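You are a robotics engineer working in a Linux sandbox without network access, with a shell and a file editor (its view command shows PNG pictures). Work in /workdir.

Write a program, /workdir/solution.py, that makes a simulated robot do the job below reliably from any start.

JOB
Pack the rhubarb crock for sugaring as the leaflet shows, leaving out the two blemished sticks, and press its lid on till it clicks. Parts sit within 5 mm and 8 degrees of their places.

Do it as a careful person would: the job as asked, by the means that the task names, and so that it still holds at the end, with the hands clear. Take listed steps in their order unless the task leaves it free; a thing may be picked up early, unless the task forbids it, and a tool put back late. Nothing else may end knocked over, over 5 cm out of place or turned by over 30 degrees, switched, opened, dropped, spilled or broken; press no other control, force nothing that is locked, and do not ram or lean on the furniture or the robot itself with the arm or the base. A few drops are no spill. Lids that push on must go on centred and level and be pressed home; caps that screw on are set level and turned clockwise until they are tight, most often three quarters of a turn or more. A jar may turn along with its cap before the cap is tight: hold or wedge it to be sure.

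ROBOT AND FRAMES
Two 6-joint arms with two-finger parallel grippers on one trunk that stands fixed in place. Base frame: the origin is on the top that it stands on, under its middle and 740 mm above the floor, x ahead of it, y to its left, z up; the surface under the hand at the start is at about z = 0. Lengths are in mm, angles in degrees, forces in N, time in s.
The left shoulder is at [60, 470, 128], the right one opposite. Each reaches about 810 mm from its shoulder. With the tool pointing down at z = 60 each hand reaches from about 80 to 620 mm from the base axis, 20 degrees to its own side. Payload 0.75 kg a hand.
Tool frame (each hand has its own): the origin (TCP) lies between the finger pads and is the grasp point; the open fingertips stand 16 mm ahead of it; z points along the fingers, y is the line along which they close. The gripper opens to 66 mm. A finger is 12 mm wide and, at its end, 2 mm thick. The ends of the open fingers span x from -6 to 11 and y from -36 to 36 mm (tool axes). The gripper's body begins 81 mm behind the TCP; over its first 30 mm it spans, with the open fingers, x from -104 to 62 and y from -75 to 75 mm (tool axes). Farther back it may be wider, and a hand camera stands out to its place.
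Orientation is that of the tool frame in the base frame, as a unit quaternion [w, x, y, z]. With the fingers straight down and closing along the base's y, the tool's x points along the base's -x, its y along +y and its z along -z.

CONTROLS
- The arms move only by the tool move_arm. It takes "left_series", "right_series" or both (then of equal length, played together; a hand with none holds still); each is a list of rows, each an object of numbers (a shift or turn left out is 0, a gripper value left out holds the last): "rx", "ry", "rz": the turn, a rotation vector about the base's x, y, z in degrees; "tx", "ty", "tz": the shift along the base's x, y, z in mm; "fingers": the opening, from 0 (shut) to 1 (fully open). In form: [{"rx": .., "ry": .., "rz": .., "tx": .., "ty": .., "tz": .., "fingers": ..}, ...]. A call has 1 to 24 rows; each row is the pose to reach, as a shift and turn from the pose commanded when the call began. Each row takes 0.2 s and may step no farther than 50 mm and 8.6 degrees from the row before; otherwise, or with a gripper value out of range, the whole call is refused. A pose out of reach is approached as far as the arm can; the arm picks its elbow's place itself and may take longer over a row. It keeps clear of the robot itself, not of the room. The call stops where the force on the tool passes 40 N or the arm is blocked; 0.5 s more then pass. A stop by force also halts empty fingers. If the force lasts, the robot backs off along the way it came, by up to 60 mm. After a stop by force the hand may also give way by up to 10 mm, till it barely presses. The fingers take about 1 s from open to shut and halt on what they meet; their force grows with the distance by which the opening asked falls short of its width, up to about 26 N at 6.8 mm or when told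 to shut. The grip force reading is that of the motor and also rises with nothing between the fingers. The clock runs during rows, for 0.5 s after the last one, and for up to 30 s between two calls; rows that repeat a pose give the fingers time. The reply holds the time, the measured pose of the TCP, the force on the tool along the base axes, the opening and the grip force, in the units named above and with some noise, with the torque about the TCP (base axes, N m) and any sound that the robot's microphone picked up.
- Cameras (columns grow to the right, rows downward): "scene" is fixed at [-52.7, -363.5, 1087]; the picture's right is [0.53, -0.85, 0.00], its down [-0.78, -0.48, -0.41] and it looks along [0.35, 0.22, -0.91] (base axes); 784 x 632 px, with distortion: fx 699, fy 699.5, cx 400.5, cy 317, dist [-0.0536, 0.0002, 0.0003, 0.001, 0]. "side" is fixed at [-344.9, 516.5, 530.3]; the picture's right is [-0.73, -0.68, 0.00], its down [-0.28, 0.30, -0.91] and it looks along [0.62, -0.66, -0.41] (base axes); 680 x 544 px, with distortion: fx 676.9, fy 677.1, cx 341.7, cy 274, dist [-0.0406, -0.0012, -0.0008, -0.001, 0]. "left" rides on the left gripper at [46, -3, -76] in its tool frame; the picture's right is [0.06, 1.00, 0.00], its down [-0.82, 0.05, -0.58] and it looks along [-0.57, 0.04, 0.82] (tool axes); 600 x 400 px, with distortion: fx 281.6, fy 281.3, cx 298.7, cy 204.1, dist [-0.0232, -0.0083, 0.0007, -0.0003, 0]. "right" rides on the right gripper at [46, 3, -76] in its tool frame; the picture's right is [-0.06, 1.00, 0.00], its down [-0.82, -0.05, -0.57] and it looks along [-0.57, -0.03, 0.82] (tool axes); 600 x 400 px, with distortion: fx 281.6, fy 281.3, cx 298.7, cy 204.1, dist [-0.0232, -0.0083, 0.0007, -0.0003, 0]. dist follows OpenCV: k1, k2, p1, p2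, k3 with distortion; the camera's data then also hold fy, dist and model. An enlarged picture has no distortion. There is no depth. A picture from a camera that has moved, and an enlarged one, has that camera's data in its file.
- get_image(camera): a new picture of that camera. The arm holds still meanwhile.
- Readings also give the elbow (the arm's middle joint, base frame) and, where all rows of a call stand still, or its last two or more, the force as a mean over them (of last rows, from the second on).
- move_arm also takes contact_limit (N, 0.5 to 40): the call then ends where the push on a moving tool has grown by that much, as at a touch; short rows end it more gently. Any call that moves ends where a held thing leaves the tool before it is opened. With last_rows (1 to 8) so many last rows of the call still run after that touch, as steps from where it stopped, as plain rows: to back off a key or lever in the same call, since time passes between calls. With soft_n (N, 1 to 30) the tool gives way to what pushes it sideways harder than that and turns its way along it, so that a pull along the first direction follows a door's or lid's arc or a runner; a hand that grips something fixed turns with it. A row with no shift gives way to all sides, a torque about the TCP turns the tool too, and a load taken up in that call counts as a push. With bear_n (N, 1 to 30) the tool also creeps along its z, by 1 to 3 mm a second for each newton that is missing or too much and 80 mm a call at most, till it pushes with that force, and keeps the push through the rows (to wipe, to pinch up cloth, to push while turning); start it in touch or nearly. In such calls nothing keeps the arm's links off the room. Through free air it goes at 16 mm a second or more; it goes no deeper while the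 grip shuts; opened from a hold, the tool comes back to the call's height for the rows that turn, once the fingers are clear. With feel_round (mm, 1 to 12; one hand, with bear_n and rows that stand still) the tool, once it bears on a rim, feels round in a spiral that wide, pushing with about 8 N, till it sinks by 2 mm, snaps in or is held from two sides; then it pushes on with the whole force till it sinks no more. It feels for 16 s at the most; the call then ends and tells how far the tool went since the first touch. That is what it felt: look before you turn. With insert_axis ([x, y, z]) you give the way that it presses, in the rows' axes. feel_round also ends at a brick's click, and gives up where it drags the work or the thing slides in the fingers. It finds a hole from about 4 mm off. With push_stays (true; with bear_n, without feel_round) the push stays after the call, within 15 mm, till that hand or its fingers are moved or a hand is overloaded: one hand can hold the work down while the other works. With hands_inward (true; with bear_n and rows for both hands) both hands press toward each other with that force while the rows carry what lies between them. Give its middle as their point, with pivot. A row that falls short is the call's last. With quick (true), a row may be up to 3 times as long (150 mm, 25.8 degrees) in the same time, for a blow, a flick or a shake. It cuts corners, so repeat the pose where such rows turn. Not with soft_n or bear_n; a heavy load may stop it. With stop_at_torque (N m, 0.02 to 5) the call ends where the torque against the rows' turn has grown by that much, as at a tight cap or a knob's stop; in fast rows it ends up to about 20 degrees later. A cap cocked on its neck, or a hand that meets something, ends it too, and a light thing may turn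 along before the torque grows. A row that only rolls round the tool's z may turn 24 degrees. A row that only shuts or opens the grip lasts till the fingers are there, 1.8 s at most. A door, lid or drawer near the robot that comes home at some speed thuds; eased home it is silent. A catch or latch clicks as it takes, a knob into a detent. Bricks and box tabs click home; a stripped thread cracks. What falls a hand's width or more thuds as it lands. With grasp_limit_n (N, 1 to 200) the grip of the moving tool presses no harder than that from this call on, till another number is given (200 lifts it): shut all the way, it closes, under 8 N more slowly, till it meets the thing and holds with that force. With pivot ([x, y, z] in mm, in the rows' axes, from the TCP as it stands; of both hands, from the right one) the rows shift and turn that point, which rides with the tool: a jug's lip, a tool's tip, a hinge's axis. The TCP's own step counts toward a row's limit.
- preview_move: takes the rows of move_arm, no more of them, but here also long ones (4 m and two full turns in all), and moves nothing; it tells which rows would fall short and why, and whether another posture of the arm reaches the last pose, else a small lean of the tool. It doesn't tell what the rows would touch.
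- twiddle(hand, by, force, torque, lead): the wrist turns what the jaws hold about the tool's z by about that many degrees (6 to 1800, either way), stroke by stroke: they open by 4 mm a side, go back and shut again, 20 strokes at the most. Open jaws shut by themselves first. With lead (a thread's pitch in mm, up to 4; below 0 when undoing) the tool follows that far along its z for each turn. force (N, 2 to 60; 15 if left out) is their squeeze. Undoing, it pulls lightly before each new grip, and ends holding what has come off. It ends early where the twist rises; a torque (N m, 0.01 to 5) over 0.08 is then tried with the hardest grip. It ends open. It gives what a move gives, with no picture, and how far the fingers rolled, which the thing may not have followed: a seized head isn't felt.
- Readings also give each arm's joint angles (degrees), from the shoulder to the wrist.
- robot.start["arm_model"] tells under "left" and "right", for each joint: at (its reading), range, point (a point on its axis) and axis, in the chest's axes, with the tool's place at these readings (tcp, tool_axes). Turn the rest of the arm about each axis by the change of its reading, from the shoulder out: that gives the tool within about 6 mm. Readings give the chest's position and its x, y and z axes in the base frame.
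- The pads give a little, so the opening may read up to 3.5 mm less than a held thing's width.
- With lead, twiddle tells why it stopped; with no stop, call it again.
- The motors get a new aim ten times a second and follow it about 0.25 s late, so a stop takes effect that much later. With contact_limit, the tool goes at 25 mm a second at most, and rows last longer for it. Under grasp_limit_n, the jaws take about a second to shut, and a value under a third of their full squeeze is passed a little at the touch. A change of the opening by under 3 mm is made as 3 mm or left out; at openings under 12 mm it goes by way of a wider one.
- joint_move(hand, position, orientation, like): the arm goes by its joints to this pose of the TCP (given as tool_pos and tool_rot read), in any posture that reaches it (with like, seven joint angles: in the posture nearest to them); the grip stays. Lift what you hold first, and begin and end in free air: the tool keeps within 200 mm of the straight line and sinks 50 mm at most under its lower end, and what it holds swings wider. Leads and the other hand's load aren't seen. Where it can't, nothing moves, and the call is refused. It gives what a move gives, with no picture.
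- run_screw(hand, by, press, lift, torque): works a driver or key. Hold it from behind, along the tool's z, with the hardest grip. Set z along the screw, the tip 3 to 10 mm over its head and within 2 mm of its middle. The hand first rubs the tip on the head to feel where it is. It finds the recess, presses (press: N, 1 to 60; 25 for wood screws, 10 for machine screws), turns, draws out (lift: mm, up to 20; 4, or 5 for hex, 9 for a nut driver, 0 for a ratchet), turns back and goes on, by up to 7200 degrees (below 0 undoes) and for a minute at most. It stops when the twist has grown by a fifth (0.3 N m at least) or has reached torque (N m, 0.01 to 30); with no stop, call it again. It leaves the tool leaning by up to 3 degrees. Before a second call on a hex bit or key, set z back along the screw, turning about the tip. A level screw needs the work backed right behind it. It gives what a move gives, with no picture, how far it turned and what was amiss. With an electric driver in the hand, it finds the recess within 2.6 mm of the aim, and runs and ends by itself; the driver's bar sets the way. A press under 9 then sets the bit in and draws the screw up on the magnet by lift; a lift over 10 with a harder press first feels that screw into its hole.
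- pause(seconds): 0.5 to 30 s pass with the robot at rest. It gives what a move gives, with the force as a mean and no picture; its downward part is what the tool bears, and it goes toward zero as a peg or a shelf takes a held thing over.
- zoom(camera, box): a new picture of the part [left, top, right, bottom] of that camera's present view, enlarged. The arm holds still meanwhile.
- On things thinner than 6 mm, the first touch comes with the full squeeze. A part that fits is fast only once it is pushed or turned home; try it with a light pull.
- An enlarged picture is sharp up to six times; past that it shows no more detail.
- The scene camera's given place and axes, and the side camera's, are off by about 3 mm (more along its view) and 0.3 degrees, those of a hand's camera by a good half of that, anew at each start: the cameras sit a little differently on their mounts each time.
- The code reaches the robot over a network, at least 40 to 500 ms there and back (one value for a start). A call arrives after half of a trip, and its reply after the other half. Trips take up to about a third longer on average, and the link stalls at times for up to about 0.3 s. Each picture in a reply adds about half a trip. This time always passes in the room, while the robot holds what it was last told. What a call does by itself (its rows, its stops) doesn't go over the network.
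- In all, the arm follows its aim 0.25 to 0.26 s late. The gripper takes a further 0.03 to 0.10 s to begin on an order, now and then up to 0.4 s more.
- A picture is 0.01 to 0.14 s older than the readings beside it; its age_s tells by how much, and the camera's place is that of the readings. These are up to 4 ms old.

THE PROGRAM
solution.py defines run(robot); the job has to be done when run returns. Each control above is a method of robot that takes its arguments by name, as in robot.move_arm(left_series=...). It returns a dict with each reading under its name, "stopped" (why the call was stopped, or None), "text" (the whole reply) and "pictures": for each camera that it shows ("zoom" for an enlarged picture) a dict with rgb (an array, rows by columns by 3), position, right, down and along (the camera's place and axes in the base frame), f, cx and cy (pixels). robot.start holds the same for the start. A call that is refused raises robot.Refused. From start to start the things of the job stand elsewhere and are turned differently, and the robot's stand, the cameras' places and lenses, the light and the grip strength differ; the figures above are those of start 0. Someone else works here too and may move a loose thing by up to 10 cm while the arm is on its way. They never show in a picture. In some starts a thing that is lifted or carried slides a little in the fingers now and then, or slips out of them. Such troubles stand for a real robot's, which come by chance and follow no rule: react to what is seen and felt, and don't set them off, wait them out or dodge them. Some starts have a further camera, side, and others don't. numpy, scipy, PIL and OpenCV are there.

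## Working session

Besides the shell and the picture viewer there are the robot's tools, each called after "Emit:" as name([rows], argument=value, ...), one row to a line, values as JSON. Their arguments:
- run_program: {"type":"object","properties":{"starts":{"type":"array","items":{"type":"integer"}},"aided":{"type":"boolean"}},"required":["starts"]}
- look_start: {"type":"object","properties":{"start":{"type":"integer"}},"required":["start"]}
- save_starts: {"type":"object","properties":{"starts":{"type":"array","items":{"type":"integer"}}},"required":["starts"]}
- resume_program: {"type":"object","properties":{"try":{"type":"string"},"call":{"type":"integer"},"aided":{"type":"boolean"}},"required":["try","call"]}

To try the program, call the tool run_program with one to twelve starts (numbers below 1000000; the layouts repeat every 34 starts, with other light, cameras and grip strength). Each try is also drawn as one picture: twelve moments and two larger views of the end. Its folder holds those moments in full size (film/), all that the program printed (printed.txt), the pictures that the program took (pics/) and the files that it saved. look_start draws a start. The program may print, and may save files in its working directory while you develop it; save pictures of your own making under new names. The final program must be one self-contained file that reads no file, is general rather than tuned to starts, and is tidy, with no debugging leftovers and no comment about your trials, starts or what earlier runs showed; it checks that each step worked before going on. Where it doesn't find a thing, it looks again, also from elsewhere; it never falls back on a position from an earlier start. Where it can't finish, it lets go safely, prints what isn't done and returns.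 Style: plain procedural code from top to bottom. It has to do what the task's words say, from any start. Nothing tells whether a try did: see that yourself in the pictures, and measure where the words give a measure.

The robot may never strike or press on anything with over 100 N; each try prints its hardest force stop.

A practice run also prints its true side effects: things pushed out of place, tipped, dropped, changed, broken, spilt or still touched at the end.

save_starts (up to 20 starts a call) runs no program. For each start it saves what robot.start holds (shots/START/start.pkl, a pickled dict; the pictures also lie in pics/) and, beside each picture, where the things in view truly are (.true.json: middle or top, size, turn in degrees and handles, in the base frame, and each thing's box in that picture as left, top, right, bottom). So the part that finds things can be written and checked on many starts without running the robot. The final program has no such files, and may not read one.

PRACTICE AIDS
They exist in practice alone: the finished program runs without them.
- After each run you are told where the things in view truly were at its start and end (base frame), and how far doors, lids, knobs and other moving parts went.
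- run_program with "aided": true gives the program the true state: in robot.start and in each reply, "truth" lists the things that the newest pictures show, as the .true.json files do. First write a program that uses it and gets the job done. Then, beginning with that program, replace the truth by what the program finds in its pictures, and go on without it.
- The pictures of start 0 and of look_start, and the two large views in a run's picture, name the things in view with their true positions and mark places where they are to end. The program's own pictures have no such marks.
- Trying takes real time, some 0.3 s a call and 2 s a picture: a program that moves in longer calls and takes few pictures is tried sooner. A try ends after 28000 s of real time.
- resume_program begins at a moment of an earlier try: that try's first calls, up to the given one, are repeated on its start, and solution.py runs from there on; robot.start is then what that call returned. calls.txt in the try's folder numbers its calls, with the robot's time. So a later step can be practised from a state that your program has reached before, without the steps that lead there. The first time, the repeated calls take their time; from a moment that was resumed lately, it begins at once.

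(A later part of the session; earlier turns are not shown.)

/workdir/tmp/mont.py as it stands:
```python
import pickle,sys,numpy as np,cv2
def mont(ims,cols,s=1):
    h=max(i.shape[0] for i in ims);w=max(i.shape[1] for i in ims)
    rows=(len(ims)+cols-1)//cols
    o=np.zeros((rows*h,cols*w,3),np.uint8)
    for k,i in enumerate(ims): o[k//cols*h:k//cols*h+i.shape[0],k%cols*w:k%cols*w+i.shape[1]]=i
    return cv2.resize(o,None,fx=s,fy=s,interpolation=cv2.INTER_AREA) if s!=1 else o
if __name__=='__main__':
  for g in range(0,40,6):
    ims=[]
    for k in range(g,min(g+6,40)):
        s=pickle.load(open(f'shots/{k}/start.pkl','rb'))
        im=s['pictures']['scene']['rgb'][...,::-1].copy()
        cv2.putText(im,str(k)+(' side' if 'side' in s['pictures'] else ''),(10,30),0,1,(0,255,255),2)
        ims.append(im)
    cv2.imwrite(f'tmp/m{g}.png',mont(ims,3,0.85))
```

Emit:
run_program(starts=[1052,1024,1048,1039,1031,1033,1037,1043,1050,1020,1021,1022], aided=false)

```text
start 1052: the program ran to its end; ended at 1090 s after 545 calls; force stops 0; side effects: none; picture: runs/019_start1052/film.png
truly, at the start (base frame, mm): glass crock middle [385.0, -179.0, 28.0], turned -97.0 degrees; drain grid middle [238.0, -356.0, 35.0], turned -76.0 degrees; sound rhubarb stick middle [96.0, 189.0, 9.0], turned 96.0 degrees; sound rhubarb stick middle [296.0, 90.0, 17.0], turned 0.0 degrees; sound rhubarb stick middle [182.0, -192.0, 9.0], turned -166.0 degrees; sound rhubarb stick middle [222.0, -78.0, 14.0], turned -126.0 degrees; sound rhubarb stick middle [428.0, 190.0, 17.0], turned -3.0 degrees; sound rhubarb stick middle [462.0, 146.0, 17.0], turned 0.0 degrees; sound rhubarb stick middle [436.0, 262.0, 9.0], turned 178.0 degrees; sound rhubarb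 stick middle [317.0, 220.0, 17.0], turned 148.0 degrees; crock weight middle [418.0, -364.0, 11.0], turned 28.0 degrees; crock lid middle [301.0, -595.0, 29.0], turned -180.0 degrees; blemished rhubarb stick middle [299.0, 144.0, 17.0], turned -6.0 degrees; blemished rhubarb stick middle [418.0, 28.0, 17.0], turned -4.0 degrees; rhubarb board middle [359.0, 86.0, 4.0], turned -94.0 degrees; screw band middle [320.0, 300.0, 10.0], turned -90.0 degrees
truly, at the end (base frame, mm): glass crock middle [385.0, -179.0, 28.0], turned -97.0 degrees; drain grid middle [385.0, -177.0, 40.0], turned -97.0 degrees; sound rhubarb stick middle [96.0, 189.0, 9.0], turned 96.0 degrees; sound rhubarb stick middle [383.0, -197.0, 20.0], turned 172.0 degrees; sound rhubarb stick middle [389.0, -138.0, 20.0], turned 173.0 degrees; sound rhubarb stick middle [380.0, -221.0, 20.0], turned 173.0 degrees; sound rhubarb stick middle [426.0, -185.0, 38.0], turned 83.0 degrees; sound rhubarb stick middle [386.0, -159.0, 20.0], turned -6.0 degrees; sound rhubarb stick middle [436.0, 262.0, 9.0], turned 178.0 degrees; sound rhubarb stick middle [344.0, -174.0, 38.0], turned 83.0 degrees; crock weight middle [418.0, -364.0, 11.0], turned 28.0 degrees; crock lid middle [301.0, -595.0, 29.0], turned -180.0 degrees; filled jam jar middle [250.0, 710.0, 37.0], turned -82.0 degrees; crank cap middle [245.0, -855.0, 9.0], turned -90.0 degrees; jam thermometer middle [265.0, -935.0, 41.0], turned -90.0 degrees
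Trouble: the stick is not where it was.
Trouble: not found on the bench: stick.
Trouble: not found on the bench: stick.
Trouble: not found on the bench: stick.
Trouble: not found on the bench: stick.
Trouble: not found on the bench: stick.
Stopped: a step failed again and again. Not done: layer 2, the weight, the lid

start 1024: the program ran to its end; ended at 984 s after 581 calls; force stops 0; side effects: none; picture: runs/019_start1024/film.png
truly, at the start (base frame, mm): glass crock middle [281.0, -167.0, 28.0], turned -91.0 degrees; drain grid middle [134.0, -214.0, 35.0], turned 112.0 degrees; sound rhubarb stick middle [142.0, 236.0, 13.0], turned -154.0 degrees; sound rhubarb stick middle [397.0, 249.0, 17.0], turned 50.0 degrees; sound rhubarb stick middle [205.0, 66.0, 17.0], turned -70.0 degrees; sound rhubarb stick middle [259.0, 204.0, 17.0], turned -18.0 degrees; sound rhubarb stick middle [104.0, 6.0, 9.0], turned 104.0 degrees; sound rhubarb stick middle [268.0, 285.0, 9.0], turned 172.0 degrees; sound rhubarb stick middle [398.0, 133.0, 17.0], turned -42.0 degrees; sound rhubarb stick middle [373.0, -54.0, 15.0], turned 170.0 degrees; crock weight middle [333.0, -328.0, 11.0], turned -6.0 degrees; crock lid middle [359.0, -513.0, 29.0], turned -31.0 degrees; blemished rhubarb stick middle [363.0, 46.0, 17.0], turned -1.0 degrees; rhubarb board middle [300.0, 100.0, 4.0], turned -90.0 degrees; blemished rhubarb stick middle [237.0, 154.0, 17.0], turned -2.0 degrees; rhubarb crock leaflet middle [571.0, -130.0, 133.0], turned -91.0 degrees
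truly, at the end (base frame, mm): glass crock middle [281.0, -167.0, 28.0], turned -91.0 degrees; drain grid middle [282.0, -167.0, 40.0], turned 89.0 degrees; sound rhubarb stick middle [323.0, -167.0, 38.0], turned 89.0 degrees; sound rhubarb stick middle [239.0, -167.0, 38.0], turned 89.0 degrees; sound rhubarb stick middle [280.0, -209.0, 20.0], turned 179.0 degrees; sound rhubarb stick middle [282.0, -150.0, 20.0], turned 1.0 degrees; sound rhubarb stick middle [282.0, -127.0, 20.0], turned -1.0 degrees; sound rhubarb stick middle [300.0, -167.0, 38.0], turned -92.0 degrees; sound rhubarb stick middle [282.0, -185.0, 20.0], turned 1.0 degrees; sound rhubarb stick middle [265.0, -168.0, 38.0], turned 91.0 degrees; crock weight middle [282.0, -167.0, 57.0], turned -1.0 degrees; crock lid middle [281.0, -167.0, 77.0], turned -1.0 degrees; glass jar lid middle [337.0, 430.0, 8.0], turned -90.0 degrees; glass jar lid middle [261.0, 430.0, 8.0], turned -90.0 degrees; glass jar lid middle [413.0, 430.0, 8.0], turned -90.0 degrees; glass jar lid middle [185.0, 430.0, 8.0], turned -90.0 degrees
The crock is packed and its lid has clicked.

start 1048: the program ran to its end; ended at 667 s after 523 calls; force stops 0; side effects: none; picture: runs/019_start1048/film.png
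truly, at the start (base frame, mm): glass crock middle [288.0, -193.0, 28.0], turned -92.0 degrees; drain grid middle [182.0, -348.0, 35.0], turned -33.0 degrees; sound rhubarb stick middle [104.0, 147.0, 14.0], turned -152.0 degrees; sound rhubarb stick middle [150.0, -206.0, 9.0], turned -166.0 degrees; sound rhubarb stick middle [224.0, 32.0, 17.0], turned 119.0 degrees; sound rhubarb stick middle [371.0, -35.0, 17.0], turned 177.0 degrees; sound rhubarb stick middle [261.0, -123.0, 11.0], turned 5.0 degrees; sound rhubarb stick middle [125.0, 13.0, 14.0], turned -6.0 degrees; sound rhubarb stick middle [392.0, -175.0, 9.0], turned 79.0 degrees; sound rhubarb stick middle [350.0, 216.0, 17.0], turned -152.0 degrees; crock weight middle [359.0, -343.0, 11.0], turned -108.0 degrees; crock lid middle [341.0, -558.0, 29.0], turned 110.0 degrees; blemished rhubarb stick middle [348.0, 19.0, 17.0], turned 9.0 degrees; rhubarb board middle [277.0, 61.0, 4.0], turned -80.0 degrees; blemished rhubarb stick middle [206.0, 104.0, 17.0], turned 7.0 degrees; rhubarb crock leaflet middle [553.0, -182.0, 133.0], turned -88.0 degrees
truly, at the end (base frame, mm): glass crock middle [288.0, -194.0, 28.0], turned -91.0 degrees; drain grid middle [289.0, -193.0, 40.0], turned -1.0 degrees; sound rhubarb stick middle [246.0, -192.0, 38.0], turned -91.0 degrees; sound rhubarb stick middle [291.0, -152.0, 20.0], turned 179.0 degrees; sound rhubarb stick middle [288.0, -174.0, 20.0], turned 0.0 degrees; sound rhubarb stick middle [285.0, -212.0, 20.0], turned 176.0 degrees; sound rhubarb stick middle [271.0, -193.0, 38.0], turned -93.0 degrees; sound rhubarb stick middle [330.0, -193.0, 38.0], turned -92.0 degrees; sound rhubarb stick middle [287.0, -235.0, 20.0], turned 178.0 degrees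; sound rhubarb stick middle [307.0, -196.0, 38.0], turned 89.0 degrees; crock weight middle [289.0, -192.0, 58.0], turned -91.0 degrees; crock lid middle [288.0, -194.0, 77.0], turned 179.0 degrees; filled jam jar middle [310.0, 710.0, 37.0], turned -69.0 degrees; filled jam jar middle [200.0, 710.0, 37.0], turned -82.0 degrees; glass jar lid middle [337.0, 380.0, 8.0], turned -90.0 degrees; glass jar lid middle [261.0, 380.0, 8.0], turned -90.0 degrees
Trouble: the stick does not lie in the hand as it should.
The crock is packed and its lid has clicked.

start 1039: the program ran to its end; ended at 1092 s after 650 calls; force stops 0; side effects: none; picture: runs/019_start1039/film.png
truly, at the start (base frame, mm): glass crock middle [351.0, -175.0, 28.0], turned -92.0 degrees; drain grid middle [278.0, -347.0, 35.0], turned -77.0 degrees; sound rhubarb stick middle [503.0, 72.0, 14.0], turned 176.0 degrees; sound rhubarb stick middle [397.0, 75.0, 17.0], turned -53.0 degrees; sound rhubarb stick middle [184.0, -152.0, 9.0], turned 91.0 degrees; sound rhubarb stick middle [73.0, -9.0, 9.0], turned -95.0 degrees; sound rhubarb stick middle [393.0, 228.0, 9.0], turned 171.0 degrees; sound rhubarb stick middle [461.0, -179.0, 9.0], turned 72.0 degrees; sound rhubarb stick middle [109.0, 178.0, 9.0], turned 161.0 degrees; sound rhubarb stick middle [413.0, -58.0, 17.0], turned -3.0 degrees; crock weight middle [452.0, -348.0, 11.0], turned 96.0 degrees; crock lid middle [352.0, -582.0, 29.0], turned 170.0 degrees; blemished rhubarb stick middle [287.0, 104.0, 17.0], turned -2.0 degrees; rhubarb board middle [350.0, 50.0, 4.0], turned -90.0 degrees; blemished rhubarb stick middle [413.0, -4.0, 17.0], turned -1.0 degrees; screw band middle [320.0, 300.0, 10.0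], turned -90.0 degrees
truly, at the end (base frame, mm): glass crock middle [352.0, -174.0, 28.0], turned -92.0 degrees; drain grid middle [353.0, -174.0, 40.0], turned -92.0 degrees; sound rhubarb stick middle [394.0, -176.0, 38.0], turned 88.0 degrees; sound rhubarb stick middle [352.0, -156.0, 20.0], turned 175.0 degrees; sound rhubarb stick middle [350.0, -192.0, 20.0], turned -1.0 degrees; sound rhubarb stick middle [311.0, -172.0, 38.0], turned -91.0 degrees; sound rhubarb stick middle [370.0, -176.0, 38.0], turned 91.0 degrees; sound rhubarb stick middle [349.0, -214.0, 20.0], turned 178.0 degrees; sound rhubarb stick middle [333.0, -174.0, 38.0], turned 89.0 degrees; sound rhubarb stick middle [353.0, -132.0, 20.0], turned -2.0 degrees; crock weight middle [353.0, -174.0, 58.0], turned 88.0 degrees; crock lid middle [352.0, -174.0, 77.0], turned 178.0 degrees; crank cap middle [245.0, -855.0, 9.0], turned -90.0 degrees; jam thermometer middle [265.0, -935.0, 41.0], turned -90.0 degrees
Trouble: the left arm could not be calibrated.
Trouble: the lid slipped out of the fingers.
The crock is packed and its lid has clicked.

start 1031: the program ran to its end; ended at 849 s after 586 calls; force stops 0; side effects: none; picture: runs/019_start1031/film.png
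truly, at the start (base frame, mm): glass crock middle [359.0, -49.0, 28.0], turned -89.0 degrees; drain grid middle [426.0, -423.0, 35.0], turned 104.0 degrees; sound rhubarb stick middle [478.0, 371.0, 9.0], turned 162.0 degrees; sound rhubarb stick middle [109.0, 131.0, 9.0], turned -75.0 degrees; sound rhubarb stick middle [224.0, -95.0, 9.0], turned -168.0 degrees; sound rhubarb stick middle [218.0, -7.0, 9.0], turned 175.0 degrees; sound rhubarb stick middle [244.0, 122.0, 17.0], turned 118.0 degrees; sound rhubarb stick middle [395.0, 20.0, 9.0], turned 180.0 degrees; sound rhubarb stick middle [159.0, 260.0, 9.0], turned 179.0 degrees; sound rhubarb stick middle [418.0, -157.0, 9.0], turned -152.0 degrees; crock weight middle [465.0, -262.0, 11.0], turned -171.0 degrees; crock lid middle [197.0, -292.0, 29.0], turned -21.0 degrees; blemished rhubarb stick middle [413.0, 146.0, 17.0], turned -1.0 degrees; rhubarb board middle [350.0, 200.0, 4.0], turned -90.0 degrees; blemished rhubarb stick middle [287.0, 254.0, 17.0], turned -2.0 degrees; rhubarb crock leaflet middle [627.0, 36.0, 133.0], turned -91.0 degrees
truly, at the end (base frame, mm): glass crock middle [359.0, -50.0, 28.0], turned -89.0 degrees; drain grid middle [358.0, -50.0, 40.0], turned -179.0 degrees; sound rhubarb stick middle [342.0, -54.0, 38.0], turned -90.0 degrees; sound rhubarb stick middle [358.0, -33.0, 20.0], turned -180.0 degrees; sound rhubarb stick middle [359.0, -10.0, 20.0], turned -180.0 degrees; sound rhubarb stick middle [360.0, -70.0, 20.0], turned -179.0 degrees; sound rhubarb stick middle [317.0, -54.0, 38.0], turned -89.0 degrees; sound rhubarb stick middle [399.0, -48.0, 38.0], turned -89.0 degrees; sound rhubarb stick middle [378.0, -49.0, 38.0], turned -89.0 degrees; sound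 rhubarb stick middle [360.0, -92.0, 20.0], turned -179.0 degrees; crock weight middle [358.0, -50.0, 58.0], turned -179.0 degrees; crock lid middle [359.0, -50.0, 77.0], turned 1.0 degrees; glass jar lid middle [311.0, 530.0, 8.0], turned -90.0 degrees; glass jar lid middle [235.0, 530.0, 8.0], turned -90.0 degrees; glass jar lid middle [387.0, 530.0, 8.0], turned -90.0 degrees; screw band middle [320.0, 450.0, 10.0], turned -90.0 degrees
The crock is packed and its lid has clicked.

start 1033: the program ran to its end; ended at 874 s after 576 calls; force stops 0; side effects: none; picture: runs/019_start1033/film.png
truly, at the start (base frame, mm): glass crock middle [353.0, -139.0, 28.0], turned -14.0 degrees; drain grid middle [199.0, -169.0, 35.0], turned -1.0 degrees; sound rhubarb stick middle [275.0, 246.0, 17.0], turned 105.0 degrees; sound rhubarb stick middle [460.0, -134.0, 9.0], turned -91.0 degrees; sound rhubarb stick middle [192.0, 231.0, 9.0], turned 93.0 degrees; sound rhubarb stick middle [285.0, 57.0, 17.0], turned 107.0 degrees; sound rhubarb stick middle [153.0, 81.0, 9.0], turned -75.0 degrees; sound rhubarb stick middle [500.0, 98.0, 9.0], turned -105.0 degrees; sound rhubarb stick middle [413.0, 272.0, 13.0], turned 152.0 degrees; sound rhubarb stick middle [413.0, -8.0, 17.0], turned -3.0 degrees; crock weight middle [367.0, -321.0, 11.0], turned -138.0 degrees; crock lid middle [245.0, -527.0, 29.0], turned 145.0 degrees; blemished rhubarb stick middle [287.0, 154.0, 17.0], turned -2.0 degrees; rhubarb board middle [350.0, 100.0, 4.0], turned -90.0 degrees; blemished rhubarb stick middle [413.0, 46.0, 17.0], turned -1.0 degrees; screw band middle [320.0, 350.0, 10.0], turned -90.0 degrees
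truly, at the end (base frame, mm): glass crock middle [353.0, -139.0, 28.0], turned -14.0 degrees; drain grid middle [353.0, -138.0, 40.0], turned -14.0 degrees; sound rhubarb stick middle [312.0, -128.0, 38.0], turned 76.0 degrees; sound rhubarb stick middle [342.0, -179.0, 20.0], turned 166.0 degrees; sound rhubarb stick middle [371.0, -143.0, 38.0], turned -104.0 degrees; sound rhubarb stick middle [347.0, -156.0, 20.0], turned -12.0 degrees; sound rhubarb stick middle [356.0, -120.0, 20.0], turned 166.0 degrees; sound rhubarb stick middle [391.0, -148.0, 38.0], turned -104.0 degrees; sound rhubarb stick middle [334.0, -136.0, 38.0], turned 78.0 degrees; sound rhubarb stick middle [361.0, -99.0, 20.0], turned -14.0 degrees; crock weight middle [353.0, -139.0, 58.0], turned -104.0 degrees; crock lid middle [353.0, -139.0, 77.0], turned 166.0 degrees; glass jar lid middle [311.0, 430.0, 8.0], turned -90.0 degrees; glass jar lid middle [235.0, 430.0, 8.0], turned -90.0 degrees; glass jar lid middle [387.0, 430.0, 8.0], turned -90.0 degrees; filled jam jar middle [360.0, 760.0, 37.0], turned -69.0 degrees
The crock is packed and its lid has clicked.

start 1037: the program ran to its end; ended at 752 s after 610 calls; force stops 0; side effects: none; picture: runs/019_start1037/film.png
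truly, at the start (base frame, mm): glass crock middle [314.0, -159.0, 28.0], turned 176.0 degrees; drain grid middle [133.0, -226.0, 35.0], turned -85.0 degrees; sound rhubarb stick middle [234.0, 251.0, 16.0], turned 112.0 degrees; sound rhubarb stick middle [196.0, 91.0, 16.0], turned 176.0 degrees; sound rhubarb stick middle [269.0, 48.0, 17.0], turned -1.0 degrees; sound rhubarb stick middle [171.0, -28.0, 9.0], turned 84.0 degrees; sound rhubarb stick middle [455.0, -157.0, 9.0], turned -151.0 degrees; sound rhubarb stick middle [378.0, 123.0, 17.0], turned 138.0 degrees; sound rhubarb stick middle [392.0, 284.0, 9.0], turned -179.0 degrees; sound rhubarb stick middle [347.0, -57.0, 14.0], turned -163.0 degrees; crock weight middle [387.0, -330.0, 11.0], turned -61.0 degrees; crock lid middle [296.0, -512.0, 29.0], turned 179.0 degrees; blemished rhubarb stick middle [395.0, 52.0, 17.0], turned 1.0 degrees; rhubarb board middle [331.0, 104.0, 4.0], turned -88.0 degrees; blemished rhubarb stick middle [266.0, 156.0, 17.0], turned -1.0 degrees; screw band middle [320.0, 350.0, 10.0], turned -90.0 degrees
truly, at the end (base frame, mm): glass crock middle [314.0, -159.0, 28.0], turned 176.0 degrees; drain grid middle [313.0, -159.0, 40.0], turned -94.0 degrees; sound rhubarb stick middle [272.0, -156.0, 38.0], turned 85.0 degrees; sound rhubarb stick middle [313.0, -176.0, 20.0], turned 174.0 degrees; sound rhubarb stick middle [317.0, -118.0, 20.0], turned 175.0 degrees; sound rhubarb stick middle [295.0, -158.0, 38.0], turned -96.0 degrees; sound rhubarb stick middle [309.0, -200.0, 20.0], turned 175.0 degrees; sound rhubarb stick middle [354.0, -162.0, 38.0], turned 85.0 degrees; sound rhubarb stick middle [331.0, -160.0, 38.0], turned -97.0 degrees; sound rhubarb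 stick middle [315.0, -141.0, 20.0], turned 173.0 degrees; crock weight middle [313.0, -159.0, 58.0], turned -5.0 degrees; crock lid middle [314.0, -159.0, 77.0], turned -94.0 degrees; glass jar lid middle [311.0, 430.0, 8.0], turned -90.0 degrees; glass jar lid middle [235.0, 430.0, 8.0], turned -90.0 degrees; glass jar lid middle [387.0, 430.0, 8.0], turned -90.0 degrees; filled jam jar middle [250.0, 760.0, 37.0], turned -82.0 degrees
The crock is packed and its lid has clicked.

start 1043: the program ran to its end; ended at 725 s after 567 calls; force stops 0; side effects: none; picture: runs/019_start1043/film.png
truly, at the start (base frame, mm): glass crock middle [156.0, -140.0, 28.0], turned -105.0 degrees; drain grid middle [206.0, -334.0, 35.0], turned -73.0 degrees; sound rhubarb stick middle [237.0, 208.0, 17.0], turned 3.0 degrees; sound rhubarb stick middle [132.0, 53.0, 13.0], turned 10.0 degrees; sound rhubarb stick middle [173.0, -9.0, 17.0], turned -164.0 degrees; sound rhubarb stick middle [348.0, -93.0, 9.0], turned -21.0 degrees; sound rhubarb stick middle [226.0, 288.0, 9.0], turned 12.0 degrees; sound rhubarb stick middle [456.0, 222.0, 9.0], turned -92.0 degrees; sound rhubarb stick middle [336.0, 96.0, 17.0], turned 12.0 degrees; sound rhubarb stick middle [406.0, -342.0, 9.0], turned 20.0 degrees; crock weight middle [377.0, -221.0, 11.0], turned 96.0 degrees; crock lid middle [358.0, -499.0, 29.0], turned 39.0 degrees; blemished rhubarb stick middle [363.0, 46.0, 17.0], turned -1.0 degrees; rhubarb board middle [300.0, 100.0, 4.0], turned -90.0 degrees; blemished rhubarb stick middle [237.0, 154.0, 17.0], turned -2.0 degrees; rhubarb crock leaflet middle [584.0, -115.0, 133.0], turned -90.0 degrees
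truly, at the end (base frame, mm): glass crock middle [156.0, -140.0, 28.0], turned -105.0 degrees; drain grid middle [156.0, -140.0, 40.0], turned -105.0 degrees; sound rhubarb stick middle [115.0, -129.0, 38.0], turned 75.0 degrees; sound rhubarb stick middle [166.0, -101.0, 20.0], turned 165.0 degrees; sound rhubarb stick middle [145.0, -181.0, 20.0], turned 165.0 degrees; sound rhubarb stick middle [152.0, -157.0, 20.0], turned -14.0 degrees; sound rhubarb stick middle [172.0, -145.0, 38.0], turned 77.0 degrees; sound rhubarb stick middle [137.0, -135.0, 38.0], turned -105.0 degrees; sound rhubarb stick middle [194.0, -150.0, 38.0], turned -105.0 degrees; sound rhubarb stick middle [161.0, -123.0, 20.0], turned -14.0 degrees; crock weight middle [156.0, -140.0, 58.0], turned 75.0 degrees; crock lid middle [156.0, -140.0, 77.0], turned 75.0 degrees; glass jar lid middle [337.0, 430.0, 8.0], turned -90.0 degrees; glass jar lid middle [261.0, 430.0, 8.0], turned -90.0 degrees; glass jar lid middle [413.0, 430.0, 8.0], turned -90.0 degrees; filled jam jar middle [310.0, 760.0, 37.0], turned -69.0 degrees
The crock is packed and its lid has clicked.

start 1050: the program ran to its end; ended at 742 s after 598 calls; force stops 0; side effects: none; picture: runs/019_start1050/film.png
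truly, at the start (base frame, mm): glass crock middle [173.0, -265.0, 28.0], turned -175.0 degrees; drain grid middle [242.0, -435.0, 35.0], turned -112.0 degrees; sound rhubarb stick middle [142.0, 155.0, 9.0], turned 95.0 degrees; sound rhubarb stick middle [475.0, 212.0, 9.0], turned -165.0 degrees; sound rhubarb stick middle [329.0, -202.0, 9.0], turned 27.0 degrees; sound rhubarb stick middle [270.0, -87.0, 17.0], turned -165.0 degrees; sound rhubarb stick middle [432.0, 19.0, 17.0], turned -155.0 degrees; sound rhubarb stick middle [436.0, 71.0, 17.0], turned 8.0 degrees; sound rhubarb stick middle [116.0, -67.0, 9.0], turned -51.0 degrees; sound rhubarb stick middle [375.0, -315.0, 9.0], turned 167.0 degrees; crock weight middle [474.0, -420.0, 11.0], turned -91.0 degrees; crock lid middle [270.0, -602.0, 29.0], turned -51.0 degrees; glass jar lid middle [387.0, 330.0, 8.0], turned -90.0 degrees; glass jar lid middle [463.0, 330.0, 8.0], turned -90.0 degrees; jar closing leaflet middle [634.0, 515.0, 133.0], turned -90.0 degrees; glass jar lid middle [311.0, 330.0, 8.0], turned -90.0 degrees
truly, at the end (base frame, mm): glass crock middle [171.0, -267.0, 28.0], turned -175.0 degrees; drain grid middle [172.0, -267.0, 40.0], turned -85.0 degrees; sound rhubarb stick middle [130.0, -272.0, 38.0], turned 95.0 degrees; sound rhubarb stick middle [154.0, -271.0, 38.0], turned -88.0 degrees; sound rhubarb stick middle [174.0, -309.0, 20.0], turned 5.0 degrees; sound rhubarb stick middle [168.0, -225.0, 20.0], turned -175.0 degrees; sound rhubarb stick middle [213.0, -262.0, 38.0], turned -85.0 degrees; sound rhubarb stick middle [189.0, -268.0, 38.0], turned -86.0 degrees; sound rhubarb stick middle [172.0, -286.0, 20.0], turned -176.0 degrees; sound rhubarb stick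 middle [170.0, -251.0, 20.0], turned -177.0 degrees; crock weight middle [172.0, -267.0, 58.0], turned -85.0 degrees; crock lid middle [171.0, -267.0, 77.0], turned 5.0 degrees; filled jam jar middle [250.0, 660.0, 37.0], turned -82.0 degrees; filled jam jar middle [265.0, 760.0, 37.0], turned -104.0 degrees; filled jam jar middle [360.0, 660.0, 37.0], turned -69.0 degrees
Trouble: the hand did not get down to the stick.
Trouble: the stick does not lie in the hand as it should.
The crock is packed and its lid has clicked.

start 1020: the program ran to its end; ended at 677 s after 546 calls; force stops 0; side effects: none; picture: runs/019_start1020/film.png
truly, at the start (base frame, mm): glass crock middle [344.0, -173.0, 28.0], turned 100.0 degrees; drain grid middle [160.0, -333.0, 35.0], turned -133.0 degrees; sound rhubarb stick middle [355.0, 107.0, 17.0], turned -88.0 degrees; sound rhubarb stick middle [106.0, -21.0, 9.0], turned -85.0 degrees; sound rhubarb stick middle [157.0, -177.0, 9.0], turned 60.0 degrees; sound rhubarb stick middle [51.0, -179.0, 9.0], turned -98.0 degrees; sound rhubarb stick middle [456.0, 161.0, 14.0], turned 173.0 degrees; sound rhubarb stick middle [242.0, 24.0, 17.0], turned -80.0 degrees; sound rhubarb stick middle [308.0, 219.0, 13.0], turned -23.0 degrees; sound rhubarb stick middle [485.0, 81.0, 9.0], turned -94.0 degrees; crock weight middle [346.0, -346.0, 11.0], turned 77.0 degrees; crock lid middle [278.0, -564.0, 29.0], turned 2.0 degrees; blemished rhubarb stick middle [237.0, 104.0, 17.0], turned -2.0 degrees; rhubarb board middle [300.0, 50.0, 4.0], turned -90.0 degrees; rhubarb crock leaflet middle [558.0, -201.0, 133.0], turned -89.0 degrees; blemished rhubarb stick middle [363.0, -4.0, 17.0], turned -1.0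 degrees
truly, at the end (base frame, mm): glass crock middle [344.0, -173.0, 28.0], turned 100.0 degrees; drain grid middle [344.0, -172.0, 40.0], turned -80.0 degrees; sound rhubarb stick middle [383.0, -168.0, 38.0], turned -80.0 degrees; sound rhubarb stick middle [348.0, -190.0, 20.0], turned -171.0 degrees; sound rhubarb stick middle [351.0, -214.0, 20.0], turned 10.0 degrees; sound rhubarb stick middle [342.0, -154.0, 20.0], turned -170.0 degrees; sound rhubarb stick middle [361.0, -173.0, 38.0], turned 101.0 degrees; sound rhubarb stick middle [339.0, -133.0, 20.0], turned -170.0 degrees; sound rhubarb stick middle [327.0, -176.0, 38.0], turned -82.0 degrees; sound rhubarb stick middle [303.0, -182.0, 38.0], turned -80.0 degrees; crock weight middle [344.0, -172.0, 58.0], turned 100.0 degrees; crock lid middle [344.0, -173.0, 77.0], turned 100.0 degrees; glass jar lid middle [337.0, 380.0, 8.0], turned -90.0 degrees; glass jar lid middle [261.0, 380.0, 8.0], turned -90.0 degrees; jar closing leaflet middle [584.0, 565.0, 133.0], turned -90.0 degrees; glass jar lid middle [413.0, 380.0, 8.0], turned -90.0 degrees
The crock is packed and its lid has clicked.

start 1021: the program ran to its end; ended at 843 s after 619 calls; force stops 0; side effects: none; picture: runs/019_start1021/film.png
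truly, at the start (base frame, mm): glass crock middle [296.0, -185.0, 28.0], turned 87.0 degrees; drain grid middle [103.0, -171.0, 35.0], turned -14.0 degrees; sound rhubarb stick middle [163.0, -34.0, 13.0], turned 92.0 degrees; sound rhubarb stick middle [124.0, 155.0, 9.0], turned -61.0 degrees; sound rhubarb stick middle [348.0, 98.0, 17.0], turned -177.0 degrees; sound rhubarb stick middle [266.0, -24.0, 17.0], turned -80.0 degrees; sound rhubarb stick middle [306.0, 233.0, 9.0], turned 157.0 degrees; sound rhubarb stick middle [433.0, 213.0, 13.0], turned 10.0 degrees; sound rhubarb stick middle [471.0, 97.0, 13.0], turned 9.0 degrees; sound rhubarb stick middle [454.0, -19.0, 9.0], turned 92.0 degrees; crock weight middle [282.0, -346.0, 11.0], turned 147.0 degrees; crock lid middle [342.0, -529.0, 29.0], turned 12.0 degrees; blemished rhubarb stick middle [237.0, 104.0, 17.0], turned -2.0 degrees; rhubarb board middle [300.0, 50.0, 4.0], turned -90.0 degrees; blemished rhubarb stick middle [363.0, -4.0, 17.0], turned -1.0 degrees; screw band middle [353.0, 300.0, 10.0], turned -90.0 degrees
truly, at the end (base frame, mm): glass crock middle [296.0, -185.0, 28.0], turned 87.0 degrees; drain grid middle [297.0, -184.0, 40.0], turned -93.0 degrees; sound rhubarb stick middle [297.0, -144.0, 20.0], turned -2.0 degrees; sound rhubarb stick middle [254.0, -183.0, 38.0], turned -93.0 degrees; sound rhubarb stick middle [296.0, -165.0, 20.0], turned -2.0 degrees; sound rhubarb stick middle [294.0, -227.0, 20.0], turned 177.0 degrees; sound rhubarb stick middle [313.0, -187.0, 38.0], turned 86.0 degrees; sound rhubarb stick middle [277.0, -184.0, 38.0], turned 87.0 degrees; sound rhubarb stick middle [335.0, -186.0, 38.0], turned -93.0 degrees; sound rhubarb stick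 middle [295.0, -202.0, 20.0], turned -1.0 degrees; crock weight middle [296.0, -184.0, 58.0], turned 177.0 degrees; crock lid middle [296.0, -185.0, 77.0], turned 87.0 degrees; filled jam jar middle [200.0, 710.0, 37.0], turned -82.0 degrees; filled jam jar middle [215.0, 810.0, 37.0], turned -104.0 degrees; filled jam jar middle [310.0, 710.0, 37.0], turned -69.0 degrees; crank cap middle [195.0, -855.0, 9.0], turned -90.0 degrees
Trouble: the weight is not where it was.
The crock is packed and its lid has clicked.

start 1022: the program ran to its end; ended at 947 s after 566 calls; force stops 0; side effects: none; picture: runs/019_start1022/film.png
truly, at the start (base frame, mm): glass crock middle [278.0, -151.0, 28.0], turned -77.0 degrees; drain grid middle [150.0, -316.0, 35.0], turned 78.0 degrees; sound rhubarb stick middle [165.0, 255.0, 14.0], turned 162.0 degrees; sound rhubarb stick middle [266.0, -13.0, 17.0], turned -2.0 degrees; sound rhubarb stick middle [147.0, 76.0, 13.0], turned 171.0 degrees; sound rhubarb stick middle [504.0, 251.0, 9.0], turned -88.0 degrees; sound rhubarb stick middle [360.0, 261.0, 16.0], turned -36.0 degrees; sound rhubarb stick middle [366.0, 165.0, 17.0], turned 11.0 degrees; sound rhubarb stick middle [373.0, 112.0, 17.0], turned 7.0 degrees; sound rhubarb stick middle [433.0, -101.0, 9.0], turned 16.0 degrees; crock weight middle [350.0, -317.0, 11.0], turned -92.0 degrees; crock lid middle [372.0, -524.0, 29.0], turned -35.0 degrees; blemished rhubarb stick middle [380.0, 58.0, 17.0], turned 7.0 degrees; rhubarb board middle [311.0, 103.0, 4.0], turned -82.0 degrees; blemished rhubarb stick middle [241.0, 148.0, 17.0], turned 6.0 degrees; screw band middle [320.0, 350.0, 10.0], turned -90.0 degrees
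truly, at the end (base frame, mm): glass crock middle [278.0, -151.0, 28.0], turned -77.0 degrees; drain grid middle [278.0, -150.0, 40.0], turned 103.0 degrees; sound rhubarb stick middle [294.0, -147.0, 38.0], turned 102.0 degrees; sound rhubarb stick middle [287.0, -190.0, 20.0], turned 12.0 degrees; sound rhubarb stick middle [281.0, -166.0, 20.0], turned 14.0 degrees; sound rhubarb stick middle [259.0, -154.0, 38.0], turned -80.0 degrees; sound rhubarb stick middle [237.0, -158.0, 38.0], turned -78.0 degrees; sound rhubarb stick middle [317.0, -140.0, 38.0], turned -78.0 degrees; sound rhubarb stick middle [274.0, -132.0, 20.0], turned -169.0 degrees; sound rhubarb stick middle [271.0, -110.0, 20.0], turned 13.0 degrees; crock weight middle [278.0, -150.0, 58.0], turned -77.0 degrees; crock lid middle [278.0, -151.0, 77.0], turned 13.0 degrees; glass jar lid middle [311.0, 430.0, 8.0], turned -90.0 degrees; glass jar lid middle [235.0, 430.0, 8.0], turned -90.0 degrees; glass jar lid middle [387.0, 430.0, 8.0], turned -90.0 degrees; screw band middle [320.0, 350.0, 10.0], turned -90.0 degrees
The crock is packed and its lid has clicked.
```

View /workdir/runs/019_start1052/film.png

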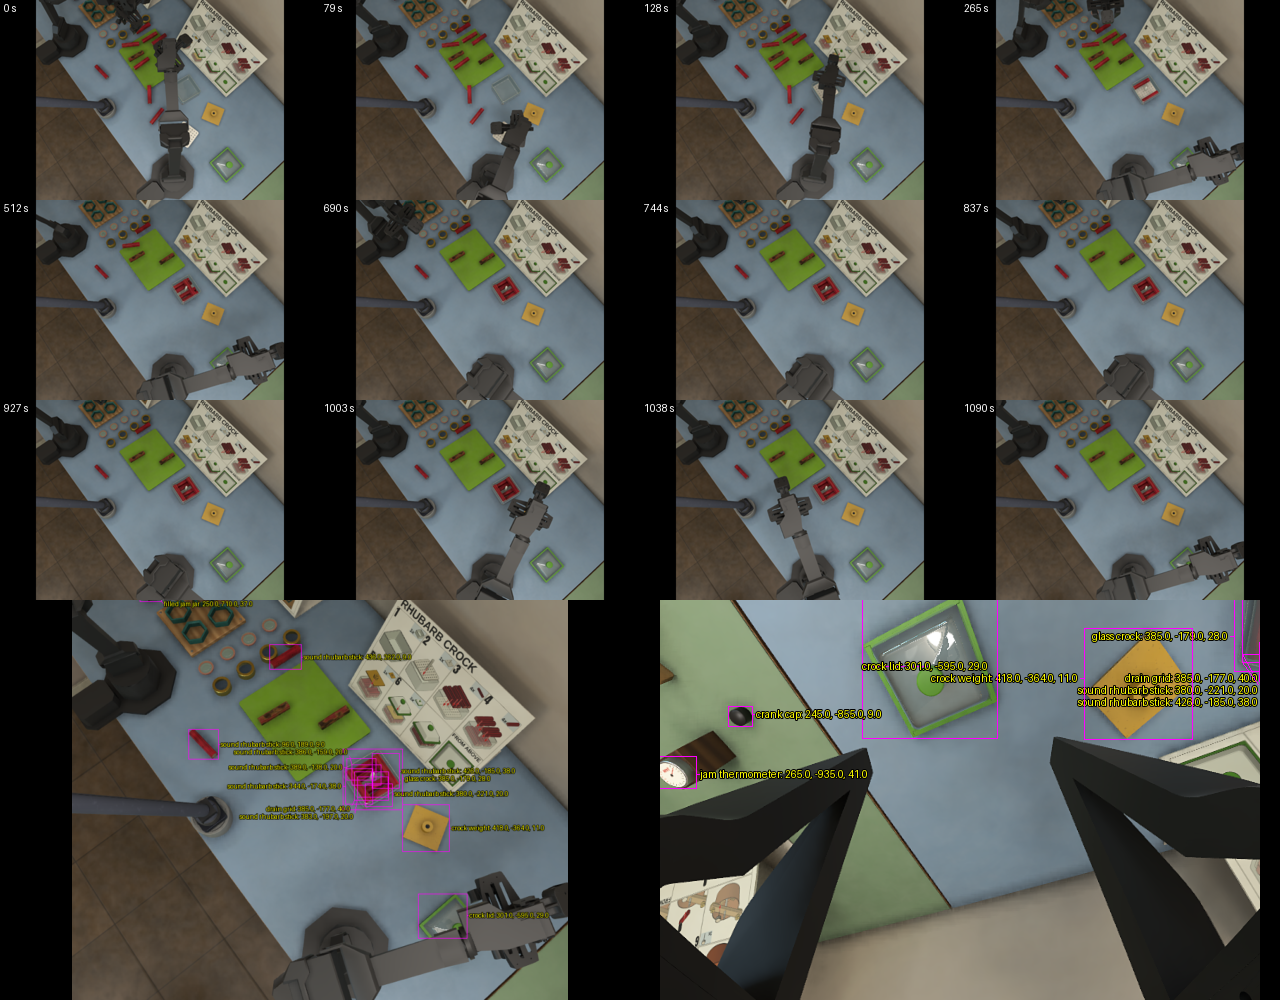

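```bash
cd /workdir/runs/019_start1052 && ls pics | wc -l && ls pics | grep -v json | tail -120 | tr '\n' ' '; grep -n "" calls.txt | sed -n '1,3p' | cut -c1-200; cat /workdir/tmp/off.py
```

```text
288
084_zoom.png 087_zoom.png 089_zoom.png 091_zoom.png 093_zoom.png 102_zoom.png 106_zoom.png 107_zoom.png 125_zoom.png 128_zoom.png 130_zoom.png 132_zoom.png 141_zoom.png 144_zoom.png 145_zoom.png 161_zoom.png 164_zoom.png 180_zoom.png 185_zoom.png 187_zoom.png 190_zoom.png 192_zoom.png 194_zoom.png 196_zoom.png 209_zoom.png 219_zoom.png 222_zoom.png 224_zoom.png 232_zoom.png 235_zoom.png 236_zoom.png 251_zoom.png 256_zoom.png 258_zoom.png 268_zoom.png 280_zoom.png 282_zoom.png 286_zoom.png 296_zoom.png 300_zoom.png 301_zoom.png 315_zoom.png 320_zoom.png 322_zoom.png 330_zoom.png 340_zoom.png 342_zoom.png 344_zoom.png 359_zoom.png 362_zoom.png 363_zoom.png 378_zoom.png 382_zoom.png 385_zoom.png 394_zoom.png 404_zoom.png 406_zoom.png 409_zoom.png 417_zoom.png 420_zoom.png 421_zoom.png 436_zoom.png 438_zoom.png 454_zoom.png 457_zoom.png 463_scene.png 465_scene.png 466_right.png 469_scene.png 470_left.png 474_scene.png 475_right.png 480_scene.png 481_left.png 485_scene.png 486_right.png 488_scene.png 490_scene.png 491_right.png 494_scene.png 495_left.png 499_scene.png 500_right.png 505_scene.png 506_left.png 510_scene.png 511_right.png 513_scene.png 515_scene.png 516_right.png 519_scene.png 520_left.png 524_scene.png 525_right.png 530_scene.png 531_left.png 535_scene.png 536_right.png 538_scene.png 540_scene.png 541_right.png 544_scene.png 545_left.png 549_scene.png 550_right.png 555_scene.png 556_left.png 560_scene.png 561_right.png 563_scene.png 565_scene.png 566_right.png 569_scene.png 570_left.png 574_scene.png 575_right.png 580_scene.png 581_left.png 585_scene.png 586_right.png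 1:1 5.7 s move_arm
2:2 7.4 s move_arm
3:3 12.8 s move_arm
import pickle,glob,sys,numpy as np
sys.path.insert(0,'/workdir/tmp')
exec(''.join(open(f).read() for f in sorted(glob.glob('/workdir/src/*.py'))))
np.set_printoptions(precision=2,suppress=True,linewidth=200)
from mont import mont
W.scene_error=np.eye(4)
def note(*a): pass
def load_start(k):
    W.robot=SimpleNamespace(start=pickle.load(open(f'/workdir/shots/{k}/start.pkl','rb'))); W.reply=W.robot.start
    W.casts={n:cast_of(p) for n,p in W.reply['pictures'].items()}
def ps(T): return np.r_[T[:3,3],yaw_of(T),tilt_of(T)]
def tpose(t): return upright(t['centre'][0],t['centre'][1],t['foot_top_z'][0],t['yaw'])
def load_run(d):
    D=pickle.load(open(d+'/log.pkl','rb')); st=D['start']
    import json
    import os
    st['pictures']={n:dict(json.load(open(f'{d}/pics/000_{n}.json')),rgb=cv2.imread(f'{d}/pics/000_{n}.png')[...,::-1]) for n in ('left','right','scene','side') if os.path.exists(f'{d}/pics/000_{n}.png')}
    W.casts={n:cast_of(p) for n,p in st['pictures'].items()}; D['idx']={q['call']:i for i,q in enumerate(D['views'])}
    W.robot=SimpleNamespace(start=st); W.reply=st
    D['arms']={n:new_arm(n) for n in ('left','right')}
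    return D
def get_view(D,i,error=None):
    q=D['views'][i]; W.scene_error=q.get('scene_error',np.eye(4)); W.reply=q['reply']; arm=D['arms'].get(q['arm'])
    if arm:
        arm.error=q['error'] if error is None else error; arm.mount=q['mount']; arm.load=SimpleNamespace(**q['load']) if q['load'] else None
    return view_of(dict(q,rgb=cv2.imdecode(q['jpg'],1)[...,::-1]),q.get('name',q['arm'] or 'scene'),arm)
def bgr(v): return np.ascontiguousarray(v.rgb[...,::-1].astype(np.uint8))
def draw(im,v,P,col=(0,255,255),closed=True):
    cv2.polylines(im,[np.round(project(v,P)*16).astype(np.int32)],closed,col,1,cv2.LINE_AA,4)
```

```bash
cd /workdir/runs/019_start1052 && python3 - <<'E'
import cv2,numpy as np,glob
a=cv2.imread('pics/457_zoom.png'); b=cv2.imread('pics/463_scene.png'); c=cv2.imread('pics/470_left.png'); d=cv2.imread('pics/454_zoom.png')
print(a.shape,b.shape,c.shape)
f=lambda i:cv2.resize(i,(600,400),interpolation=cv2.INTER_CUBIC)
cv2.imwrite('/workdir/tmp/v.png',np.vstack([np.hstack([f(d),f(a)]),np.hstack([f(b[20:150,240:435]),f(c)])]))
E
ls pics | grep -E "scene|left|right" | grep png | head -20 | tr '\n' ' '; sed -n '418,440p' calls.txt | tr '\n' ';'; cat pics/463_scene.json | head -c 600
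```

```text
(396, 600, 3) (632, 784, 3) (400, 600, 3)
000_left.png 000_right.png 000_scene.png 007_scene.png 010_scene.png 011_right.png 015_scene.png 016_left.png 022_scene.png 023_right.png 463_scene.png 465_scene.png 466_right.png 469_scene.png 470_left.png 474_scene.png 475_right.png 480_scene.png 481_left.png 485_scene.png 418 623.3 s move_arm;419 626.2 s move_arm;420 626.3 s get_image;421 634.5 s move_arm;422 634.6 s get_image;423 638.5 s get_image;424 646.7 s move_arm;425 651.0 s move_arm;426 651.2 s get_image;427 654.9 s get_image;428 663.0 s move_arm;429 668.5 s move_arm;430 669.4 s move_arm;431 669.5 s get_image;432 673.6 s get_image;433 683.2 s move_arm;434 684.0 s move_arm;435 689.5 s move_arm;436 690.3 s move_arm;437 690.5 s get_image;438 694.8 s get_image;439 704.4 s move_arm;440 705.3 s move_arm;{"position": [80.4, -370.9, 1109.4], "right": [0.7807, -0.6249, 0.0], "down": [-0.6038, -0.7543, -0.2579], "along": [0.1612, 0.2013, -0.9662], "f": 687.3, "cx": 400.5, "cy": 317.0, "fy": 687.8, "dist": [-0.0536, 0.0002, 0.0003, 0.001, 0], "model": "radial", "age_s": 0.026}
```

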